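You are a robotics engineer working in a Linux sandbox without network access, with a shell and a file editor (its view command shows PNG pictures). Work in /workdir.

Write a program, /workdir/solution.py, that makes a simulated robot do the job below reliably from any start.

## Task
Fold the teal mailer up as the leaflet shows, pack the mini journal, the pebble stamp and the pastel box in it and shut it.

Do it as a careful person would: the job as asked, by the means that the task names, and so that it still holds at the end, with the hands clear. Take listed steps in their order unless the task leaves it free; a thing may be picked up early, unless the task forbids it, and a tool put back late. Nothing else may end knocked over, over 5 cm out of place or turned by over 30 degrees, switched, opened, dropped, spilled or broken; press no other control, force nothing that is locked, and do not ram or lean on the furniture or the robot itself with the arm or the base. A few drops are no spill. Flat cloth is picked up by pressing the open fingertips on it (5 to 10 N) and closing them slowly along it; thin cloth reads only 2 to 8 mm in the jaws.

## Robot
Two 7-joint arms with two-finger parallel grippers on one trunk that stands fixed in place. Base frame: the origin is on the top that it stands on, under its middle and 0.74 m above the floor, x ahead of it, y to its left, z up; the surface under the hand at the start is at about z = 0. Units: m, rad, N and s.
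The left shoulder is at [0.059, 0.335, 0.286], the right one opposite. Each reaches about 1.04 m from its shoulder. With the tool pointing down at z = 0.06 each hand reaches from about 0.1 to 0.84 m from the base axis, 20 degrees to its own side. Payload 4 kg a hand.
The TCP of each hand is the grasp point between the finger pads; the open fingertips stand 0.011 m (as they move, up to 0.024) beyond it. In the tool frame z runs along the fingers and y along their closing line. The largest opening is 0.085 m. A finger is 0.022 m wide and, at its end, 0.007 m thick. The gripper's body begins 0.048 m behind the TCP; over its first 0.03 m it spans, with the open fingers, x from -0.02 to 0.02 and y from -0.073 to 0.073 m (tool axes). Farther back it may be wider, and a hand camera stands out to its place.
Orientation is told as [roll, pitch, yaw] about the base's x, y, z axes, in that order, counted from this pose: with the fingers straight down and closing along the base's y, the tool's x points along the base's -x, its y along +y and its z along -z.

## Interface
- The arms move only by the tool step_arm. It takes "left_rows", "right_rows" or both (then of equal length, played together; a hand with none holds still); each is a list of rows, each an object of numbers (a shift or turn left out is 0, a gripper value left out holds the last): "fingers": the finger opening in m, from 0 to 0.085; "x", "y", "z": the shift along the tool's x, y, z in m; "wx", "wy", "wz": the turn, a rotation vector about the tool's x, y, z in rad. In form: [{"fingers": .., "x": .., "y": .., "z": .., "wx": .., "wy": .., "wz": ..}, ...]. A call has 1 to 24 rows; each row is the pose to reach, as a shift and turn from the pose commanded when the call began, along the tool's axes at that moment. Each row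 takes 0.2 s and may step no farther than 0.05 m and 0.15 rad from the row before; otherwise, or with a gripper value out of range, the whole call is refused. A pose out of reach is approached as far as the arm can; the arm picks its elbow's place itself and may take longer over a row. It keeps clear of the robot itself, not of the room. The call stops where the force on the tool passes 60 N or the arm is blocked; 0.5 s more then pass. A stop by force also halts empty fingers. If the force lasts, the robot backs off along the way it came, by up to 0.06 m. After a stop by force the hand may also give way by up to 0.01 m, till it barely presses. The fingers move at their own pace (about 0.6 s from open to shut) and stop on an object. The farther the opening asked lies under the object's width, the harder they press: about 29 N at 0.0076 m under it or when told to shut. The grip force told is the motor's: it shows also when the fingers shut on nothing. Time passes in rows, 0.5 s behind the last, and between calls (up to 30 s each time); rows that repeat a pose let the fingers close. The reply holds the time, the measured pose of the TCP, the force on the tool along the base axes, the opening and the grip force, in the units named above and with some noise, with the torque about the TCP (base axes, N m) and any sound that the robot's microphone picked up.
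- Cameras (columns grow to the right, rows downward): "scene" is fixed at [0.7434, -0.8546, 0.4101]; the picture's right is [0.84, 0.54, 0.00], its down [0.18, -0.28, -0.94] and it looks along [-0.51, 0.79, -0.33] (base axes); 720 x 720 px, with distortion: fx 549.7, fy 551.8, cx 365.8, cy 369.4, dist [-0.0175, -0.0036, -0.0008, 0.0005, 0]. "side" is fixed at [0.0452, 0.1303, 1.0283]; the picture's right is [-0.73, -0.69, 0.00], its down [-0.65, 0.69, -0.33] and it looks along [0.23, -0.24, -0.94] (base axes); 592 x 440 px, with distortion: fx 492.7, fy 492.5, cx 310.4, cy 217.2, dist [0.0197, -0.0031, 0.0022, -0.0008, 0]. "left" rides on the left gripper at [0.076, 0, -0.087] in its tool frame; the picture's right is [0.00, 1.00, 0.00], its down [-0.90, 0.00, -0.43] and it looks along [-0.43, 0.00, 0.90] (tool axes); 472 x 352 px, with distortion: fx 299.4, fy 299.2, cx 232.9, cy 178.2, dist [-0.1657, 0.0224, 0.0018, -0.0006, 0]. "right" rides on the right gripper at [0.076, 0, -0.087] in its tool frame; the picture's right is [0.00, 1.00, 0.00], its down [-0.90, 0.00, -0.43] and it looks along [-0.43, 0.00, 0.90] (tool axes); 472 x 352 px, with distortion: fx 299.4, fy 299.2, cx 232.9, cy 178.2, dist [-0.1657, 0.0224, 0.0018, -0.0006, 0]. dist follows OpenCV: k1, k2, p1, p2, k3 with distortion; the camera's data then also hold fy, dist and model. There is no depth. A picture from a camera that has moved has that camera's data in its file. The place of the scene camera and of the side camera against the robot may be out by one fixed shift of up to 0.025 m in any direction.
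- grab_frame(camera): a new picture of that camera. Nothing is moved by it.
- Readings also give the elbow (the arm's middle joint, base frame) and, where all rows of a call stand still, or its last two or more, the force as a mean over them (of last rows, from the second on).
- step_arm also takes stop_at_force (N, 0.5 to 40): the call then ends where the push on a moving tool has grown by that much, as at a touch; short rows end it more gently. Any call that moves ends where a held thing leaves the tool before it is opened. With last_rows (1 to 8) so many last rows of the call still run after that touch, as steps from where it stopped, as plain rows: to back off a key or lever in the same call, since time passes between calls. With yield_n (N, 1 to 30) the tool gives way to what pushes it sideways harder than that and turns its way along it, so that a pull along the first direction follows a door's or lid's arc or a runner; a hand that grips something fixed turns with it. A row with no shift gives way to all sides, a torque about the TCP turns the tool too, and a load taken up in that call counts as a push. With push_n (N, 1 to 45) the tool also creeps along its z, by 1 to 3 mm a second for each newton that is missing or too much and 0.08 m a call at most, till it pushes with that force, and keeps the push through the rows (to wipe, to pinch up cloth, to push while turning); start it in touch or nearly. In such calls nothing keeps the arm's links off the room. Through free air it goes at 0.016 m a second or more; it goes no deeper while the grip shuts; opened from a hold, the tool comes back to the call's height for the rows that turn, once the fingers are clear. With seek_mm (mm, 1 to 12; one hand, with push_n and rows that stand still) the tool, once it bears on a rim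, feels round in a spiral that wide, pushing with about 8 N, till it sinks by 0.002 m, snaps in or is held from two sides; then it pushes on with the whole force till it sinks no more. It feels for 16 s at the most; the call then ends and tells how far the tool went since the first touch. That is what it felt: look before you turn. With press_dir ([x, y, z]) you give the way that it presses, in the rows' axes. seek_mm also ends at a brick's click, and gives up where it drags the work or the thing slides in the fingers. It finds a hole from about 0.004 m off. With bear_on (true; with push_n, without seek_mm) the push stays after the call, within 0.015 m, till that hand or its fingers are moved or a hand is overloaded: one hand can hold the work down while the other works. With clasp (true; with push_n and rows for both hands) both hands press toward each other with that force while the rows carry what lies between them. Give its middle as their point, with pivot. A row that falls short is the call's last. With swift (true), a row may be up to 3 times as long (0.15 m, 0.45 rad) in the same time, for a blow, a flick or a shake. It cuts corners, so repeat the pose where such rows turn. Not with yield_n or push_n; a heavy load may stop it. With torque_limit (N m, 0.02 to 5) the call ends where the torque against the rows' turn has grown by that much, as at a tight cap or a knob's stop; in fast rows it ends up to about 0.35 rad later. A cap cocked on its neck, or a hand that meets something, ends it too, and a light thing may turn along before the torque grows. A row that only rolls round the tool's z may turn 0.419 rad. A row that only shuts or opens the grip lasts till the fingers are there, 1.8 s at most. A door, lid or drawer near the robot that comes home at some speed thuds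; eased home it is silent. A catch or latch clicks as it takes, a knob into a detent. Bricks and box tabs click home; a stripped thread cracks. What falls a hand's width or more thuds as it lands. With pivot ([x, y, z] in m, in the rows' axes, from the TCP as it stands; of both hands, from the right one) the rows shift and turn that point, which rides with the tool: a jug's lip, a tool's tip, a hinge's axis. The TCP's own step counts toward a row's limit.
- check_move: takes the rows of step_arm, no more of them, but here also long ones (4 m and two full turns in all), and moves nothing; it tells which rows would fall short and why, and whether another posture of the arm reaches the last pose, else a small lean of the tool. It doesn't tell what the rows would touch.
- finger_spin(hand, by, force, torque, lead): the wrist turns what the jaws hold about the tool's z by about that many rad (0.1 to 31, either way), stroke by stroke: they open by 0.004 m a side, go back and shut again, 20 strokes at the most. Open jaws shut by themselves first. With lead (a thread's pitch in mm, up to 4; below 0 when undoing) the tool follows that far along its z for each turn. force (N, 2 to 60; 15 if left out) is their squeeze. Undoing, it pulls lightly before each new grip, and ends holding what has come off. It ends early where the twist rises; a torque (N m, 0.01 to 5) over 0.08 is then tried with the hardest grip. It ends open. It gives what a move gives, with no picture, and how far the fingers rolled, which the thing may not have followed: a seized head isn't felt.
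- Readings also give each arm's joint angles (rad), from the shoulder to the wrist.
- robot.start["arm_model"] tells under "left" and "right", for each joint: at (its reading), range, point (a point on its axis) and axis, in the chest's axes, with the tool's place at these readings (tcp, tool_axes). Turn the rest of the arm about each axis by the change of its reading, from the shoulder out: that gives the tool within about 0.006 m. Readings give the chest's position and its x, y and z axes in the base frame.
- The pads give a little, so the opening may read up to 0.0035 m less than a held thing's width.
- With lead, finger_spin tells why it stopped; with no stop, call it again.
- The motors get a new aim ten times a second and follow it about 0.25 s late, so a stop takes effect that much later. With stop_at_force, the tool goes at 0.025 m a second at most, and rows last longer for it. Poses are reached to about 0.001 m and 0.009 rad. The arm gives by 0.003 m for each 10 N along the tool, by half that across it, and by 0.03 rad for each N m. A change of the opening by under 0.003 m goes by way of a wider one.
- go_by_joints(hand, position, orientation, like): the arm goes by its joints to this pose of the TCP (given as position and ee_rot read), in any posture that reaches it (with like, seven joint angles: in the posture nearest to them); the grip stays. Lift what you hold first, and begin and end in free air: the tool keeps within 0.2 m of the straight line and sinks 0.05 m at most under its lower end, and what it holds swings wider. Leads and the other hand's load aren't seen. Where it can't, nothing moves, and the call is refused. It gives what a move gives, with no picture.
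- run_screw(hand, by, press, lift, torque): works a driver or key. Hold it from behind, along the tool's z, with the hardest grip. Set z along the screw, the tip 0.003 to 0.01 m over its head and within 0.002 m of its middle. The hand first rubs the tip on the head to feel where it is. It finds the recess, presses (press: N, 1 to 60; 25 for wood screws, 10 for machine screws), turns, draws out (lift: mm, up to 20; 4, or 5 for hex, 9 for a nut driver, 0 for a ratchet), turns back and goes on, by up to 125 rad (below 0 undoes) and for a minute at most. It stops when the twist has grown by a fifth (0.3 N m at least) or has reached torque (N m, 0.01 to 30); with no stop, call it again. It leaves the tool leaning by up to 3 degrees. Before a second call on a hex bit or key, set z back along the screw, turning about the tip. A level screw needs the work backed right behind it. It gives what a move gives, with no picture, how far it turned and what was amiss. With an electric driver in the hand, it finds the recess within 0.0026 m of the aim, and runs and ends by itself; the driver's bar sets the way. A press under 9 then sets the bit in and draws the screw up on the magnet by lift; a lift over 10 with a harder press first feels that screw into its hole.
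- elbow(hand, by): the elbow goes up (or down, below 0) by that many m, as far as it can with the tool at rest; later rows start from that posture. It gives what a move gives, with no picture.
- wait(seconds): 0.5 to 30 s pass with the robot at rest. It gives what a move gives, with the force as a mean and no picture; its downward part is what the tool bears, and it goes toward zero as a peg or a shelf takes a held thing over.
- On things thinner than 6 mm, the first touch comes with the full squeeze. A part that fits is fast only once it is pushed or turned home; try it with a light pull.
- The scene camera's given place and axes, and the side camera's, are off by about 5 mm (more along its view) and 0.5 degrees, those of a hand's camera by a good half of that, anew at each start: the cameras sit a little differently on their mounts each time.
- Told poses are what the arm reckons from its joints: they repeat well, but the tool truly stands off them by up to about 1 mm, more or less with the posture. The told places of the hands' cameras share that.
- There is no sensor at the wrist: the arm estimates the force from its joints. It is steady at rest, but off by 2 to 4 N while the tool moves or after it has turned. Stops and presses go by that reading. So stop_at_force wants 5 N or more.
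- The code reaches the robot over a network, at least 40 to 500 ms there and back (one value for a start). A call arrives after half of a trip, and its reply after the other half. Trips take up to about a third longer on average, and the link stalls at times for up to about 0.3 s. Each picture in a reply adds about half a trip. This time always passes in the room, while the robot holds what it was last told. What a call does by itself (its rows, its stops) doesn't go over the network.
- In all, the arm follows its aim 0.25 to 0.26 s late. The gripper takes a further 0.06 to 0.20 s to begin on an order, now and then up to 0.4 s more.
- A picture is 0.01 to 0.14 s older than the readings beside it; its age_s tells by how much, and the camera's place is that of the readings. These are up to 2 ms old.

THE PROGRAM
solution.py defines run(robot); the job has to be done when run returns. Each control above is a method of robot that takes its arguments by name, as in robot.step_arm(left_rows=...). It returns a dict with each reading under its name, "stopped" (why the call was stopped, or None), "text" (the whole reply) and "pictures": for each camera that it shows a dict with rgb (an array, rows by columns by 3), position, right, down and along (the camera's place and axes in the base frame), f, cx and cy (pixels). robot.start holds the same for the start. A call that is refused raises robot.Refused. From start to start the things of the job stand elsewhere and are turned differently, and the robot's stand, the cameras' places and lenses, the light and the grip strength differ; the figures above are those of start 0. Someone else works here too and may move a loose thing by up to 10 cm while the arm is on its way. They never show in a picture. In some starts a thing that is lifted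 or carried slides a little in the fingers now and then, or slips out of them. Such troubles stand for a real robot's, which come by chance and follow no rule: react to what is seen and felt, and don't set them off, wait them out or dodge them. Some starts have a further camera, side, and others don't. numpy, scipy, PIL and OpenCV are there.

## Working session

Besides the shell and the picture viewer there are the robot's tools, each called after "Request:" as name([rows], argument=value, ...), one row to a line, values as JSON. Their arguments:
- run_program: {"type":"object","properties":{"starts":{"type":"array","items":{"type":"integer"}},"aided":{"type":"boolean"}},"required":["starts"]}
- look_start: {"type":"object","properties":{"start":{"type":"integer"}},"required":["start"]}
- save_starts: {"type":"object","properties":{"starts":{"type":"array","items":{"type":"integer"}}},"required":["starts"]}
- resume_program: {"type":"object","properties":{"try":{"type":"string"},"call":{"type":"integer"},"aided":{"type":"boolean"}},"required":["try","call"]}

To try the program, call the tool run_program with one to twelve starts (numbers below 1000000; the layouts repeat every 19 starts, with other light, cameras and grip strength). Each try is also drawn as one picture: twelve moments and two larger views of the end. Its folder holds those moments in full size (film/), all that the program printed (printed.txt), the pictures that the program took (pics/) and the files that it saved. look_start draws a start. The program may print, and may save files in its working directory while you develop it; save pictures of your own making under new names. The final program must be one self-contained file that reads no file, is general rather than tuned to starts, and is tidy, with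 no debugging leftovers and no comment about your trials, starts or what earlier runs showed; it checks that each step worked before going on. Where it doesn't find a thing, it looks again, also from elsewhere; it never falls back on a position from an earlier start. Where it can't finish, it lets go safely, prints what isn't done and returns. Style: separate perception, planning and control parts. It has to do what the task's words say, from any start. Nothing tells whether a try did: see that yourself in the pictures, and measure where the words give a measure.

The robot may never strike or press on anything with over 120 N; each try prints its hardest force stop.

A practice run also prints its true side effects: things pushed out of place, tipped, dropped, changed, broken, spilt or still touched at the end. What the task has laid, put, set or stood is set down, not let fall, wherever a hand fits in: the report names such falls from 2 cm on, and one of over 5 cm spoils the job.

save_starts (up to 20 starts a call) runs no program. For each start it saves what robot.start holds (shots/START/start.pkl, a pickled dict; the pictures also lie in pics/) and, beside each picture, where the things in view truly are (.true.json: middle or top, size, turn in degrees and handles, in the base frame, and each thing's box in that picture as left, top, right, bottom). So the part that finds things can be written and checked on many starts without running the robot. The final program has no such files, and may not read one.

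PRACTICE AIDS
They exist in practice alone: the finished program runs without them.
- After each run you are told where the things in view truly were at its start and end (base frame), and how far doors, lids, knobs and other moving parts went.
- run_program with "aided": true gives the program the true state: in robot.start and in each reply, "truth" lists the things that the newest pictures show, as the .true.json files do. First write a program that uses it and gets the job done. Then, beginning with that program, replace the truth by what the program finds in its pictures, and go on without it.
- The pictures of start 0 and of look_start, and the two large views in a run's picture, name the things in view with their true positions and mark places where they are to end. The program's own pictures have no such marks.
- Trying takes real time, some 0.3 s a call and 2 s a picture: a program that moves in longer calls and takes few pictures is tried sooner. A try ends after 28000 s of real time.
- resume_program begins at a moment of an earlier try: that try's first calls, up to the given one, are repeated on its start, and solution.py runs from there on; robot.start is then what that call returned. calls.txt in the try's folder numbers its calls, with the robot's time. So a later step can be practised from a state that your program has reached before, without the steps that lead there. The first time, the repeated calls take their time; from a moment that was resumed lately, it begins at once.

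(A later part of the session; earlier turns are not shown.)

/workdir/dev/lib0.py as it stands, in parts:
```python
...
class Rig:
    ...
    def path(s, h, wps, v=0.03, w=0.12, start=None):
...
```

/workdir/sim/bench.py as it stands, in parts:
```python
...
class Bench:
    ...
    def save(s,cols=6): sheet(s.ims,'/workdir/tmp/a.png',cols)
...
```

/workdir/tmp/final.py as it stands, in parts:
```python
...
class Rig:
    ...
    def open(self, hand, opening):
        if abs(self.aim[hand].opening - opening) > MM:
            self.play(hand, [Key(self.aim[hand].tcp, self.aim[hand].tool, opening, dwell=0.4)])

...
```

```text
truly, at the start (base frame, m): teal mailer middle [0.246, -0.412, 0.002], turned -56.0 degrees; mini journal middle [0.622, -0.499, 0.015], turned 8.0 degrees; teal mailer inside top [0.25, -0.41, 0.003], turned -56.0 degrees; pebble stamp middle [0.631, -0.605, 0.016], turned -1.0 degrees; pastel box middle [0.634, -0.703, 0.015], turned 7.0 degrees; teal mailer right back ear middle [0.385, -0.463, 0.002], turned to 0.0 degrees (shut 90.0, open 0.0); teal mailer right outer wall middle [0.319, -0.52, 0.002], turned to -0.0 degrees (shut 90.0, open 0.0); teal mailer right wall top middle [0.339, -0.549, 0.002], turned to 0.0 degrees (shut 90.0, open 0.0); teal mailer right inner wall middle [0.358, -0.577, 0.002], turned to 0.0 degrees (shut 90.0, open 0.0); leaflet middle [0.648, -0.155, 0.133], turned -61.0 degrees; teal mailer right lid wing middle [0.453, -0.405, 0.002], turned to 0.0 degrees (shut 90.0, open 0.0); teal mailer right front ear middle [0.242, -0.56, 0.002], turned to -0.0 degrees (shut 90.0, open 0.0); teal mailer back wall middle [0.319, -0.363, 0.002], turned to -0.0 degrees (shut 90.0, open 0.0); teal mailer lid middle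 [0.39, -0.314, 0.002], turned to -0.0 degrees (shut 90.0, open 0.0); teal mailer front wall middle [0.174, -0.462, 0.002], turned to 0.0 degrees (shut 90.0, open 0.0); teal mailer tuck flap middle [0.459, -0.267, 0.002], turned to -0.0 degrees (shut 90.0, open 0.0)
truly, at the end (base frame, m): teal mailer middle [0.398, -0.189, 0.002], turned 125.0 degrees; teal mailer left wall top middle [0.454, -0.267, 0.064], turned to 94.0 degrees (shut 90.0, open 0.0); teal mailer lid middle [0.398, -0.19, 0.062], turned to 91.4 degrees (shut 90.0, open 0.0); teal mailer left lid wing middle [0.447, -0.26, 0.039], turned to 94.1 degrees (shut 90.0, open 0.0); teal mailer left outer wall middle [0.456, -0.27, 0.033], turned to 89.6 degrees (shut 90.0, open 0.0); teal mailer back wall middle [0.353, -0.222, 0.033], turned to 91.1 degrees (shut 90.0, open 0.0); teal mailer tuck flap middle [0.442, -0.158, 0.032], turned to 88.2 degrees (shut 90.0, open 0.0); teal mailer front wall middle [0.445, -0.156, 0.033], turned to 89.2 degrees (shut 90.0, open 0.0); teal mailer right wall top middle [0.343, -0.112, 0.064], turned to 91.5 degrees (shut 90.0, open 0.0); teal mailer right lid wing middle [0.347, -0.12, 0.039], turned to 91.4 degrees (shut 90.0, open 0.0); teal mailer right inner wall middle [0.345, -0.115, 0.033], turned to 87.8 degrees (shut 90.0, open 0.0); leaflet middle [0.648, -0.155, 0.133], turned -61.0 degrees; teal mailer right outer wall middle [0.341, -0.109, 0.033], turned to 89.6 degrees (shut 90.0, open 0.0)
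truly, parts that move: teal mailer right back ear turns from 90 (shut) to 0 (open) degrees: 0 at the start, -76.3 to 153.8 on the way, 89.5 at the end; teal mailer right outer wall turns from 90 (shut) to 0 (open) degrees: -0 at the start, -0.2 to 90.7 on the way, 89.6 at the end; teal mailer right wall top turns from 90 (shut) to 0 (open) degrees: 0 at the start, -3 to 98.4 on the way, 91.5 at the end; teal mailer right inner wall turns from 90 (shut) to 0 (open) degrees: 0 at the start, 0 to 106.6 on the way, 87.8 at the end; teal mailer right lid wing turns from 90 (shut) to 0 (open) degrees: 0 at the start, 0 to 154.4 on the way, 91.4 at the end; teal mailer right front ear turns from 90 (shut) to 0 (open) degrees: -0 at the start, -47.9 to 153.6 on the way, 89.5 at the end; teal mailer back wall turns from 90 (shut) to 0 (open) degrees: -0 at the start, -0.1 to 160.4 on the way, 91.1 at the end; teal mailer lid turns from 90 (shut) to 0 (open) degrees: -0 at the start, -68.9 to 91.4 on the way, 91.4 at the end
The mailer is folded, packed and shut.

start 2348: the program ran to its end; ended at 1875 s after 939 calls; force stops 0; side effects: none; picture: runs/050_start2348/film.png
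truly, at the start (base frame, m): teal mailer middle [0.381, 0.294, 0.002], turned 64.0 degrees; mini journal middle [0.183, 0.587, 0.015], turned -176.0 degrees; teal mailer inside top [0.377, 0.296, 0.003], turned 64.0 degrees; pebble stamp middle [0.181, 0.693, 0.016], turned 175.0 degrees; pastel box middle [0.185, 0.791, 0.015], turned -177.0 degrees; teal mailer left front ear middle [0.405, 0.148, 0.002], turned to -0.0 degrees (shut 90.0, open 0.0); teal mailer left inner wall middle [0.292, 0.115, 0.002], turned to 0.0 degrees (shut 90.0, open 0.0); teal mailer left wall top middle [0.307, 0.146, 0.002], turned to 0.0 degrees (shut 90.0, open 0.0); teal mailer left outer wall middle [0.323, 0.177, 0.002], turned to -0.0 degrees (shut 90.0, open 0.0); narrow walnut board middle [0.183, 0.683, 0.003], turned 180.0 degrees; teal mailer left back ear middle [0.25, 0.225, 0.002], turned to 0.0 degrees (shut 90.0, open 0.0); teal mailer front wall middle [0.459, 0.255, 0.002], turned to 0.0 degrees (shut 90.0, open 0.0); teal mailer back wall middle [0.302, 0.333, 0.002], turned to -0.0 degrees (shut 90.0, open 0.0); teal mailer left lid wing middle [0.175, 0.273, 0.002], turned to 0.0 degrees (shut 90.0, open 0.0); teal mailer right front ear middle [0.512, 0.363, 0.002], turned to -0.0 degrees (shut 90.0, open 0.0); teal mailer lid middle [0.224, 0.371, 0.002], turned to -0.0 degrees (shut 90.0, open 0.0)
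truly, at the end (base frame, m): teal mailer middle [0.369, 0.203, 0.002], turned 103.0 degrees; teal mailer right wall top middle [0.348, 0.296, 0.064], turned to 92.6 degrees (shut 90.0, open 0.0); teal mailer lid middle [0.369, 0.203, 0.062], turned to 91.2 degrees (shut 90.0, open 0.0); teal mailer right lid wing middle [0.349, 0.287, 0.039], turned to 93.6 degrees (shut 90.0, open 0.0); teal mailer right front ear middle [0.379, 0.303, 0.032], turned to 89.5 degrees (shut 90.0, open 0.0); teal mailer right outer wall middle [0.347, 0.299, 0.033], turned to 89.6 degrees (shut 90.0, open 0.0); teal mailer right inner wall middle [0.349, 0.292, 0.033], turned to 86.8 degrees (shut 90.0, open 0.0); teal mailer front wall middle [0.425, 0.216, 0.033], turned to 89.2 degrees (shut 90.0, open 0.0); teal mailer tuck flap middle [0.422, 0.215, 0.032], turned to 88.4 degrees (shut 90.0, open 0.0); teal mailer back wall middle [0.315, 0.191, 0.033], turned to 91.2 degrees (shut 90.0, open 0.0); teal mailer left wall top middle [0.39, 0.11, 0.064], turned to 92.5 degrees (shut 90.0, open 0.0); teal mailer left lid wing middle [0.387, 0.118, 0.039], turned to 90.1 degrees (shut 90.0, open 0.0); teal mailer left front ear middle [0.421, 0.118, 0.032], turned to 89.5 degrees (shut 90.0, open 0.0); teal mailer left inner wall middle [0.389, 0.114, 0.033], turned to 86.9 degrees (shut 90.0, open 0.0); teal mailer left outer wall middle [0.391, 0.107, 0.033], turned to 89.6 degrees (shut 90.0, open 0.0); yellow t-shirt middle [0.226, -0.58, 0.035], its own corners (two of the hem, then the upper outer ends) [[0.307, -0.585, 0.002], [0.231, -0.603, 0.001], [0.209, -0.482, 0.001], [0.287, -0.653, 0.003]], the middle of its top edge [0.134, -0.527, 0.002], 17% lying open
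truly, parts that move: teal mailer left front ear turns from 90 (shut) to 0 (open) degrees: -0 at the start, -71 to 154.1 on the way, 89.5 at the end; teal mailer left inner wall turns from 90 (shut) to 0 (open) degrees: 0 at the start, 0 to 99.6 on the way, 86.9 at the end; teal mailer left wall top turns from 90 (shut) to 0 (open) degrees: 0 at the start, -2.6 to 100.4 on the way, 92.5 at the end; teal mailer left outer wall turns from 90 (shut) to 0 (open) degrees: -0 at the start, -0.2 to 90.5 on the way, 89.6 at the end; teal mailer left back ear turns from 90 (shut) to 0 (open) degrees: 0 at the start, -75.1 to 150.5 on the way, 89.5 at the end; teal mailer front wall turns from 90 (shut) to 0 (open) degrees: 0 at the start, 0 to 160.4 on the way, 89.2 at the end; teal mailer back wall turns from 90 (shut) to 0 (open) degrees: -0 at the start, -0.1 to 160.1 on the way, 91.2 at the end; teal mailer left lid wing turns from 90 (shut) to 0 (open) degrees: 0 at the start, 0 to 155.7 on the way, 90.1 at the end
Attempt 1 failed: the pastel box isn't where it was
Attempt 2 failed: the pastel box isn't where it was
Attempt 3 failed: stopped in row 11 (left hand): the held thing left the tool; the commanded pose is now the measured one
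The mailer is folded, packed and shut.

start 2368: the program ran to its end; ended at 1521 s after 879 calls; force stops 0; side effects: none; picture: runs/050_start2368/film.png
truly, at the start (base frame, m): teal mailer middle [0.383, 0.375, 0.002], turned 61.0 degrees; mini journal middle [0.372, 0.629, 0.015], turned -116.0 degrees; teal mailer inside top [0.38, 0.377, 0.003], turned 61.0 degrees; pebble stamp middle [0.279, 0.68, 0.016], turned -125.0 degrees; pastel box middle [0.197, 0.733, 0.015], turned -117.0 degrees; teal mailer left inner wall middle [0.287, 0.201, 0.002], turned to 0.0 degrees (shut 90.0, open 0.0); teal mailer left front ear middle [0.401, 0.229, 0.002], turned to -0.0 degrees (shut 90.0, open 0.0); teal mailer left wall top middle [0.304, 0.231, 0.002], turned to 0.0 degrees (shut 90.0, open 0.0); teal mailer left outer wall middle [0.32, 0.261, 0.002], turned to -0.0 degrees (shut 90.0, open 0.0); teal mailer tuck flap middle [0.158, 0.499, 0.002], turned to -0.0 degrees (shut 90.0, open 0.0); narrow walnut board middle [0.289, 0.677, 0.003], turned -120.0 degrees; teal mailer right lid wing middle [0.283, 0.556, 0.002], turned to 0.0 degrees (shut 90.0, open 0.0); teal mailer left back ear middle [0.249, 0.312, 0.002], turned to 0.0 degrees (shut 90.0, open 0.0); teal mailer front wall middle [0.46, 0.333, 0.002], turned to 0.0 degrees (shut 90.0, open 0.0); teal mailer lid middle [0.23, 0.459, 0.002], turned to -0.0 degrees (shut 90.0, open 0.0); leaflet middle [-0.118, 0.368, 0.133], turned 92.0 degrees
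truly, at the end (base frame, m): teal mailer middle [0.384, 0.245, 0.002], turned 96.0 degrees; teal mailer right wall top middle [0.374, 0.339, 0.064], turned to 91.7 degrees (shut 90.0, open 0.0); teal mailer lid middle [0.384, 0.245, 0.062], turned to 91.4 degrees (shut 90.0, open 0.0); teal mailer right lid wing middle [0.373, 0.33, 0.039], turned to 92.6 degrees (shut 90.0, open 0.0); teal mailer right inner wall middle [0.374, 0.335, 0.033], turned to 87.7 degrees (shut 90.0, open 0.0); teal mailer right outer wall middle [0.373, 0.343, 0.033], turned to 89.6 degrees (shut 90.0, open 0.0); teal mailer front wall middle [0.44, 0.251, 0.033], turned to 89.3 degrees (shut 90.0, open 0.0); teal mailer tuck flap middle [0.437, 0.251, 0.032], turned to 88.2 degrees (shut 90.0, open 0.0); teal mailer left wall top middle [0.394, 0.15, 0.064], turned to 92.2 degrees (shut 90.0, open 0.0); teal mailer back wall middle [0.328, 0.238, 0.033], turned to 91.1 degrees (shut 90.0, open 0.0); teal mailer left lid wing middle [0.392, 0.16, 0.039], turned to 93.9 degrees (shut 90.0, open 0.0); teal mailer left inner wall middle [0.394, 0.154, 0.033], turned to 87.2 degrees (shut 90.0, open 0.0); teal mailer left outer wall middle [0.395, 0.147, 0.033], turned to 89.6 degrees (shut 90.0, open 0.0); yellow t-shirt middle [0.226, -0.58, 0.035], its own corners (two of the hem, then the upper outer ends) [[0.307, -0.585, 0.002], [0.231, -0.603, 0.001], [0.209, -0.482, 0.001], [0.287, -0.653, 0.003]], the middle of its top edge [0.134, -0.527, 0.002], 17% lying open
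truly, parts that move: teal mailer left inner wall turns from 90 (shut) to 0 (open) degrees: 0 at the start, -0.5 to 104.9 on the way, 87.2 at the end; teal mailer left front ear turns from 90 (shut) to 0 (open) degrees: -0 at the start, -62.1 to 155.6 on the way, 89.5 at the end; teal mailer left wall top turns from 90 (shut) to 0 (open) degrees: 0 at the start, 0 to 100.5 on the way, 92.2 at the end; teal mailer left outer wall turns from 90 (shut) to 0 (open) degrees: -0 at the start, -0.2 to 90.7 on the way, 89.6 at the end; teal mailer tuck flap turns from 90 (shut) to 0 (open) degrees: -0 at the start, -10.1 to 109.7 on the way, 88.2 at the end; teal mailer right lid wing turns from 90 (shut) to 0 (open) degrees: 0 at the start, 0 to 155.8 on the way, 92.6 at the end; teal mailer left back ear turns from 90 (shut) to 0 (open) degrees: 0 at the start, -75.9 to 152.7 on the way, 89.5 at the end; teal mailer front wall turns from 90 (shut) to 0 (open) degrees: 0 at the start, 0 to 157.9 on the way, 89.3 at the end
Attempt 1 failed: the pastel box isn't where it was
The mailer is folded, packed and shut.

start 2391: the program ran to its end; ended at 1544 s after 893 calls; force stops 0; side effects: none; picture: runs/050_start2391/film.png
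truly, at the start (base frame, m): teal mailer middle [0.269, -0.389, 0.002], turned -31.0 degrees; mini journal middle [0.65, -0.439, 0.015], turned -7.0 degrees; teal mailer inside top [0.271, -0.386, 0.003], turned -31.0 degrees; pebble stamp middle [0.632, -0.543, 0.016], turned -16.0 degrees; pastel box middle [0.61, -0.639, 0.015], turned -8.0 degrees; leaflet middle [0.663, -0.104, 0.133], turned -39.0 degrees; teal mailer right inner wall middle [0.44, -0.491, 0.002], turned to 0.0 degrees (shut 90.0, open 0.0); teal mailer right wall top middle [0.411, -0.473, 0.002], turned to 0.0 degrees (shut 90.0, open 0.0); teal mailer right outer wall middle [0.381, -0.456, 0.002], turned to -0.0 degrees (shut 90.0, open 0.0); teal mailer right front ear middle [0.328, -0.525, 0.002], turned to -0.0 degrees (shut 90.0, open 0.0); teal mailer right back ear middle [0.417, -0.376, 0.002], turned to 0.0 degrees (shut 90.0, open 0.0); narrow walnut board middle [0.632, -0.533, 0.003], turned -11.0 degrees; teal mailer front wall middle [0.224, -0.464, 0.002], turned to 0.0 degrees (shut 90.0, open 0.0); teal mailer right lid wing middle [0.454, -0.295, 0.002], turned to 0.0 degrees (shut 90.0, open 0.0); teal mailer tuck flap middle [0.401, -0.168, 0.002], turned to -0.0 degrees (shut 90.0, open 0.0); teal mailer back wall middle [0.315, -0.313, 0.002], turned to -0.0 degrees (shut 90.0, open 0.0)
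truly, at the end (base frame, m): teal mailer middle [0.333, -0.252, 0.002], turned -70.0 degrees; teal mailer right wall top middle [0.366, -0.342, 0.064], turned to 92.8 degrees (shut 90.0, open 0.0); teal mailer lid middle [0.334, -0.252, 0.062], turned to 91.6 degrees (shut 90.0, open 0.0); teal mailer right lid wing middle [0.364, -0.332, 0.039], turned to 94.1 degrees (shut 90.0, open 0.0); teal mailer right outer wall middle [0.367, -0.345, 0.033], turned to 89.6 degrees (shut 90.0, open 0.0); teal mailer right inner wall middle [0.364, -0.338, 0.033], turned to 86.6 degrees (shut 90.0, open 0.0); teal mailer right front ear middle [0.336, -0.352, 0.032], turned to 89.5 degrees (shut 90.0, open 0.0); teal mailer back wall middle [0.386, -0.233, 0.033], turned to 90.9 degrees (shut 90.0, open 0.0); teal mailer left wall top middle [0.301, -0.162, 0.064], turned to 92.7 degrees (shut 90.0, open 0.0); teal mailer tuck flap middle [0.283, -0.27, 0.032], turned to 88.0 degrees (shut 90.0, open 0.0); teal mailer front wall middle [0.28, -0.271, 0.033], turned to 89.2 degrees (shut 90.0, open 0.0); teal mailer left inner wall middle [0.303, -0.166, 0.033], turned to 86.7 degrees (shut 90.0, open 0.0); teal mailer left outer wall middle [0.3, -0.159, 0.033], turned to 89.6 degrees (shut 90.0, open 0.0); teal mailer left front ear middle [0.271, -0.173, 0.032], turned to 89.5 degrees (shut 90.0, open 0.0); leaflet middle [0.663, -0.104, 0.133], turned -39.0 degrees
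truly, parts that move: teal mailer right inner wall turns from 90 (shut) to 0 (open) degrees: 0 at the start, 0 to 100.1 on the way, 86.6 at the end; teal mailer right wall top turns from 90 (shut) to 0 (open) degrees: 0 at the start, 0 to 94.8 on the way, 92.8 at the end; teal mailer right outer wall turns from 90 (shut) to 0 (open) degrees: -0 at the start, -0.2 to 90.5 on the way, 89.6 at the end; teal mailer right front ear turns from 90 (shut) to 0 (open) degrees: -0 at the start, -32 to 154.4 on the way, 89.5 at the end; teal mailer right back ear turns from 90 (shut) to 0 (open) degrees: 0 at the start, -73.3 to 154.9 on the way, 89.5 at the end; teal mailer front wall turns from 90 (shut) to 0 (open) degrees: 0 at the start, 0 to 149.5 on the way, 89.2 at the end; teal mailer right lid wing turns from 90 (shut) to 0 (open) degrees: 0 at the start, -1.4 to 158.5 on the way, 94.1 at the end; teal mailer tuck flap turns from 90 (shut) to 0 (open) degrees: -0 at the start, -8.7 to 103.3 on the way, 88 at the end
Attempt 1 failed: no way to bring the pebble stamp into the mailer
The mailer is folded, packed and shut.
```

```bash
cd /workdir; cmp solution.py tmp/final_050.py && echo same; ls runs/050_start2348 runs/050_start2348/film; ls runs/050_start2348/pics | wc -l; ls runs/050_start2348/pics | grep -v json | tail -30; grep -n -i "left the tool" runs/050_start2348/calls.txt | cut -c1-250; grep -n -i -E "open\(|pickle|imwrite|truth|debug|trial" solution.py | head
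```

```text
same
runs/050_start2348:
calls.txt
film
film.png
pics
printed.txt
solution.py

runs/050_start2348/film:
00_0s.png
01_571s.png
02_918s.png
03_1216s.png
04_1333s.png
05_1469s.png
06_1584s.png
07_1643s.png
08_1691s.png
09_1779s.png
10_1801s.png
11_1875s.png
886
912_right.png
918_right.png
919_scene.png
920_side.png
921_scene.png
922_side.png
923_left.png
924_right.png
928_right.png
929_scene.png
930_side.png
931_scene.png
932_side.png
933_left.png
934_right.png
938_right.png
939_scene.png
940_side.png
947_scene.png
948_side.png
949_left.png
950_right.png
954_scene.png
955_side.png
956_left.png
957_right.png
963_scene.png
964_side.png
965_left.png
966_right.png
1775:    def open(self, hand, opening):
1876:                        self.rig.open(hand, min(self.rig.opening(hand) + 0.012, WIDE_OPEN * MM))
1947:                    self.rig.open(hand, 0.0)
2003:                self.rig.open(hand, WIDE_OPEN * MM)
2273:        self.rig.open(hand, WIDE_OPEN * MM)
```

View /workdir/runs/050_start2348/film.png

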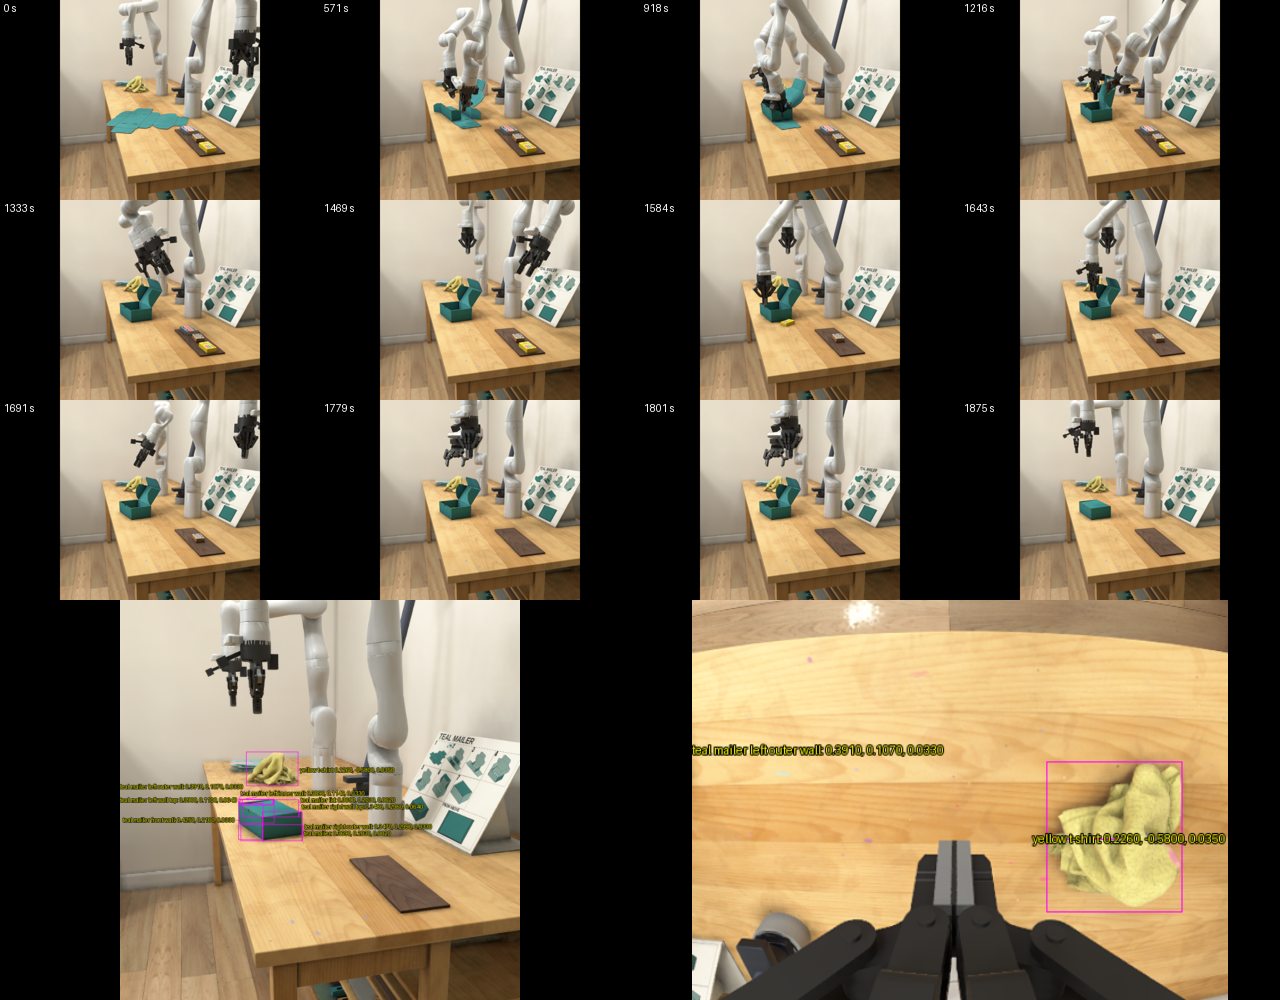

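```bash
cd /workdir; timeout 60 python3 - <<'E'
import glob,os,re
from PIL import Image,ImageDraw
tiles=[]
for d in sorted(glob.glob('runs/050_*')):
    fs=sorted([(int(os.path.basename(f).split('_')[0]),os.path.basename(f).split('_')[1][:-4],f) for f in glob.glob(d+'/pics/*.png')])
    by={n:c for n,c,f in fs}
    lone=[f for n,c,f in fs if c in('left','right') and n-1 not in by and by.get(n+1)=='scene']
    a=Image.open(lone[-1]).convert('RGB').resize((354,264))
    b=Image.open(sorted(glob.glob(d+'/film/*.png'))[-1]).convert('RGB').resize((354,354))
    t=Image.new('RGB',(354,618)); t.paste(a,(0,0)); t.paste(b,(0,264)); ImageDraw.Draw(t).text((4,4),d[-4:]+' '+os.path.basename(lone[-1]),fill=(255,0,0)); tiles.append(t)
m=Image.new('RGB',(354*5,618*2))
for i,t in enumerate(tiles): m.paste(t,(354*(i%5),618*(i//5)))
m.save('tmp/check_050.png')
E
```

```text
(no output)
```

View /workdir/tmp/check_050.png

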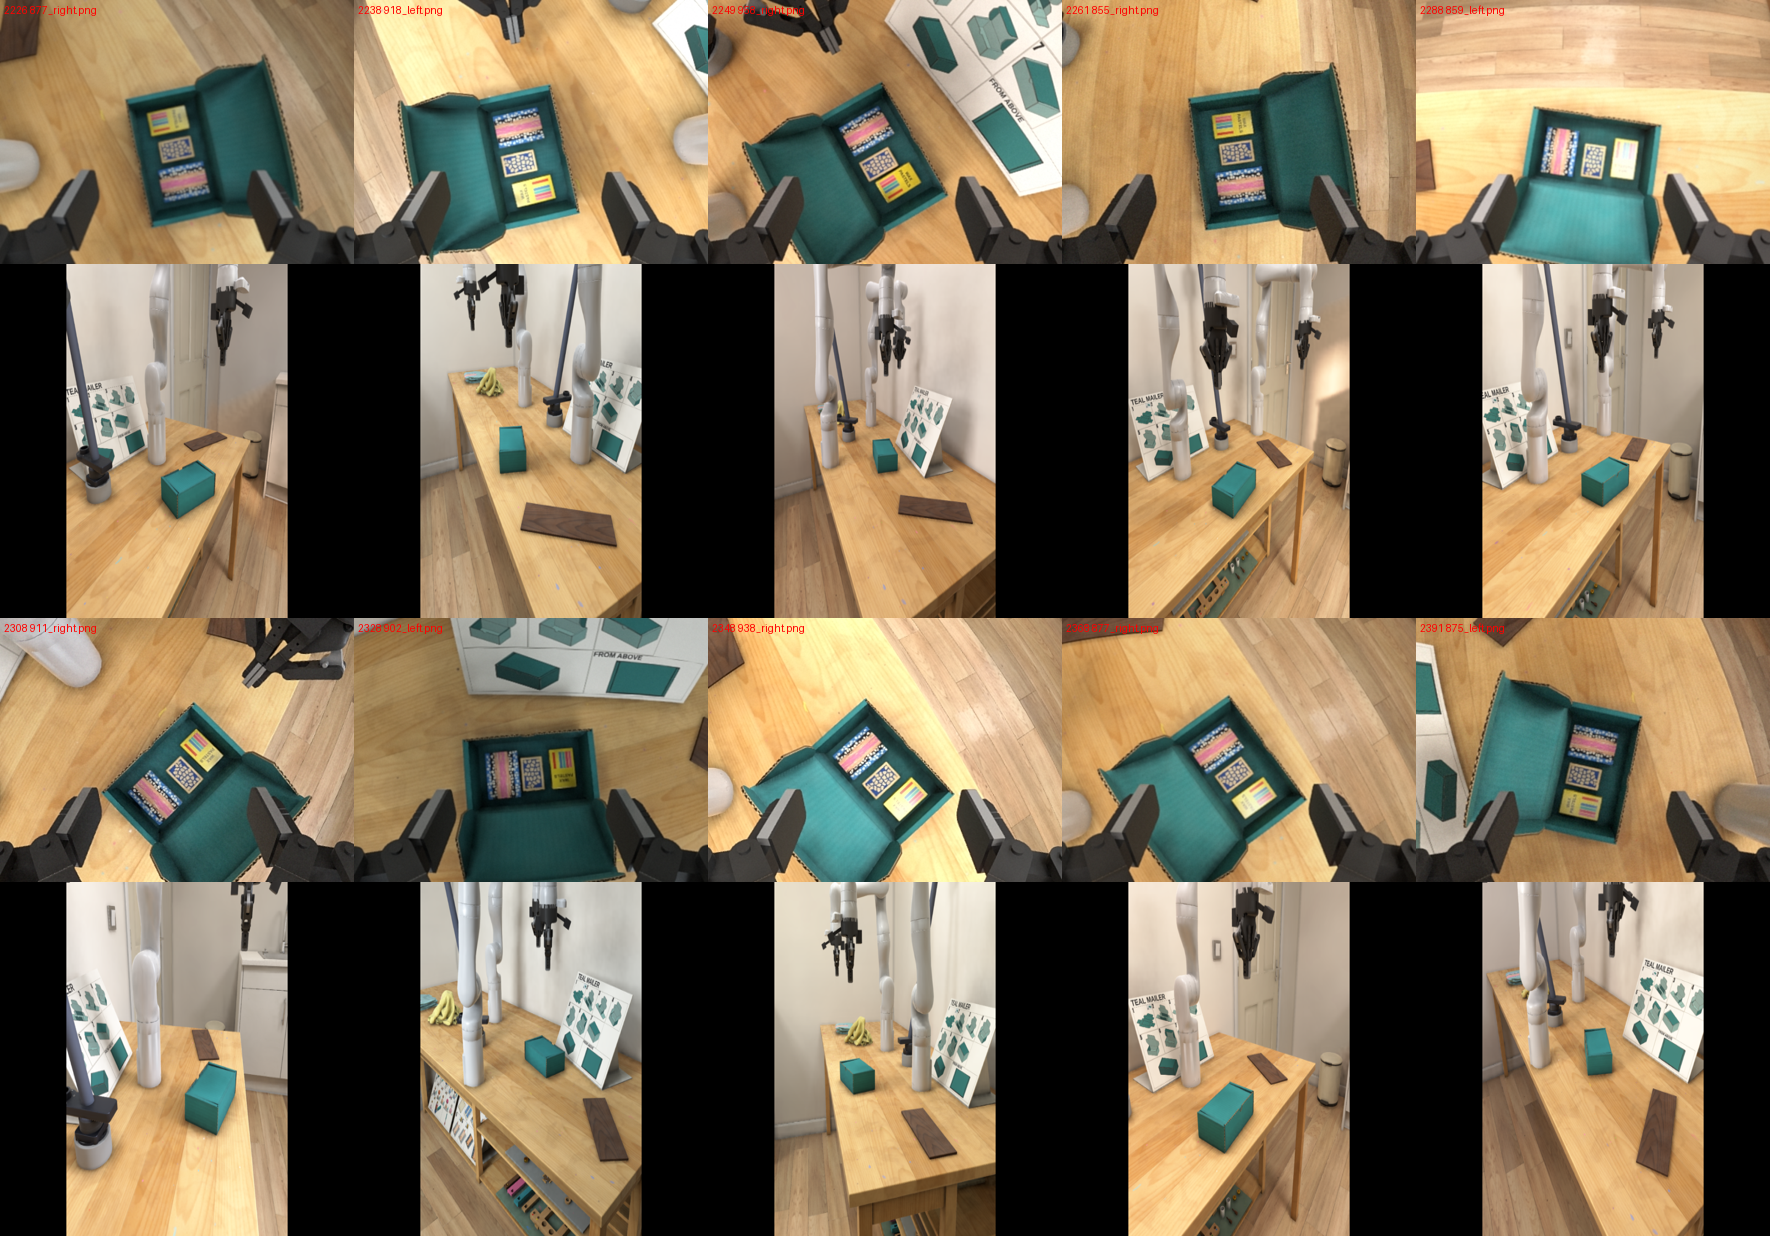

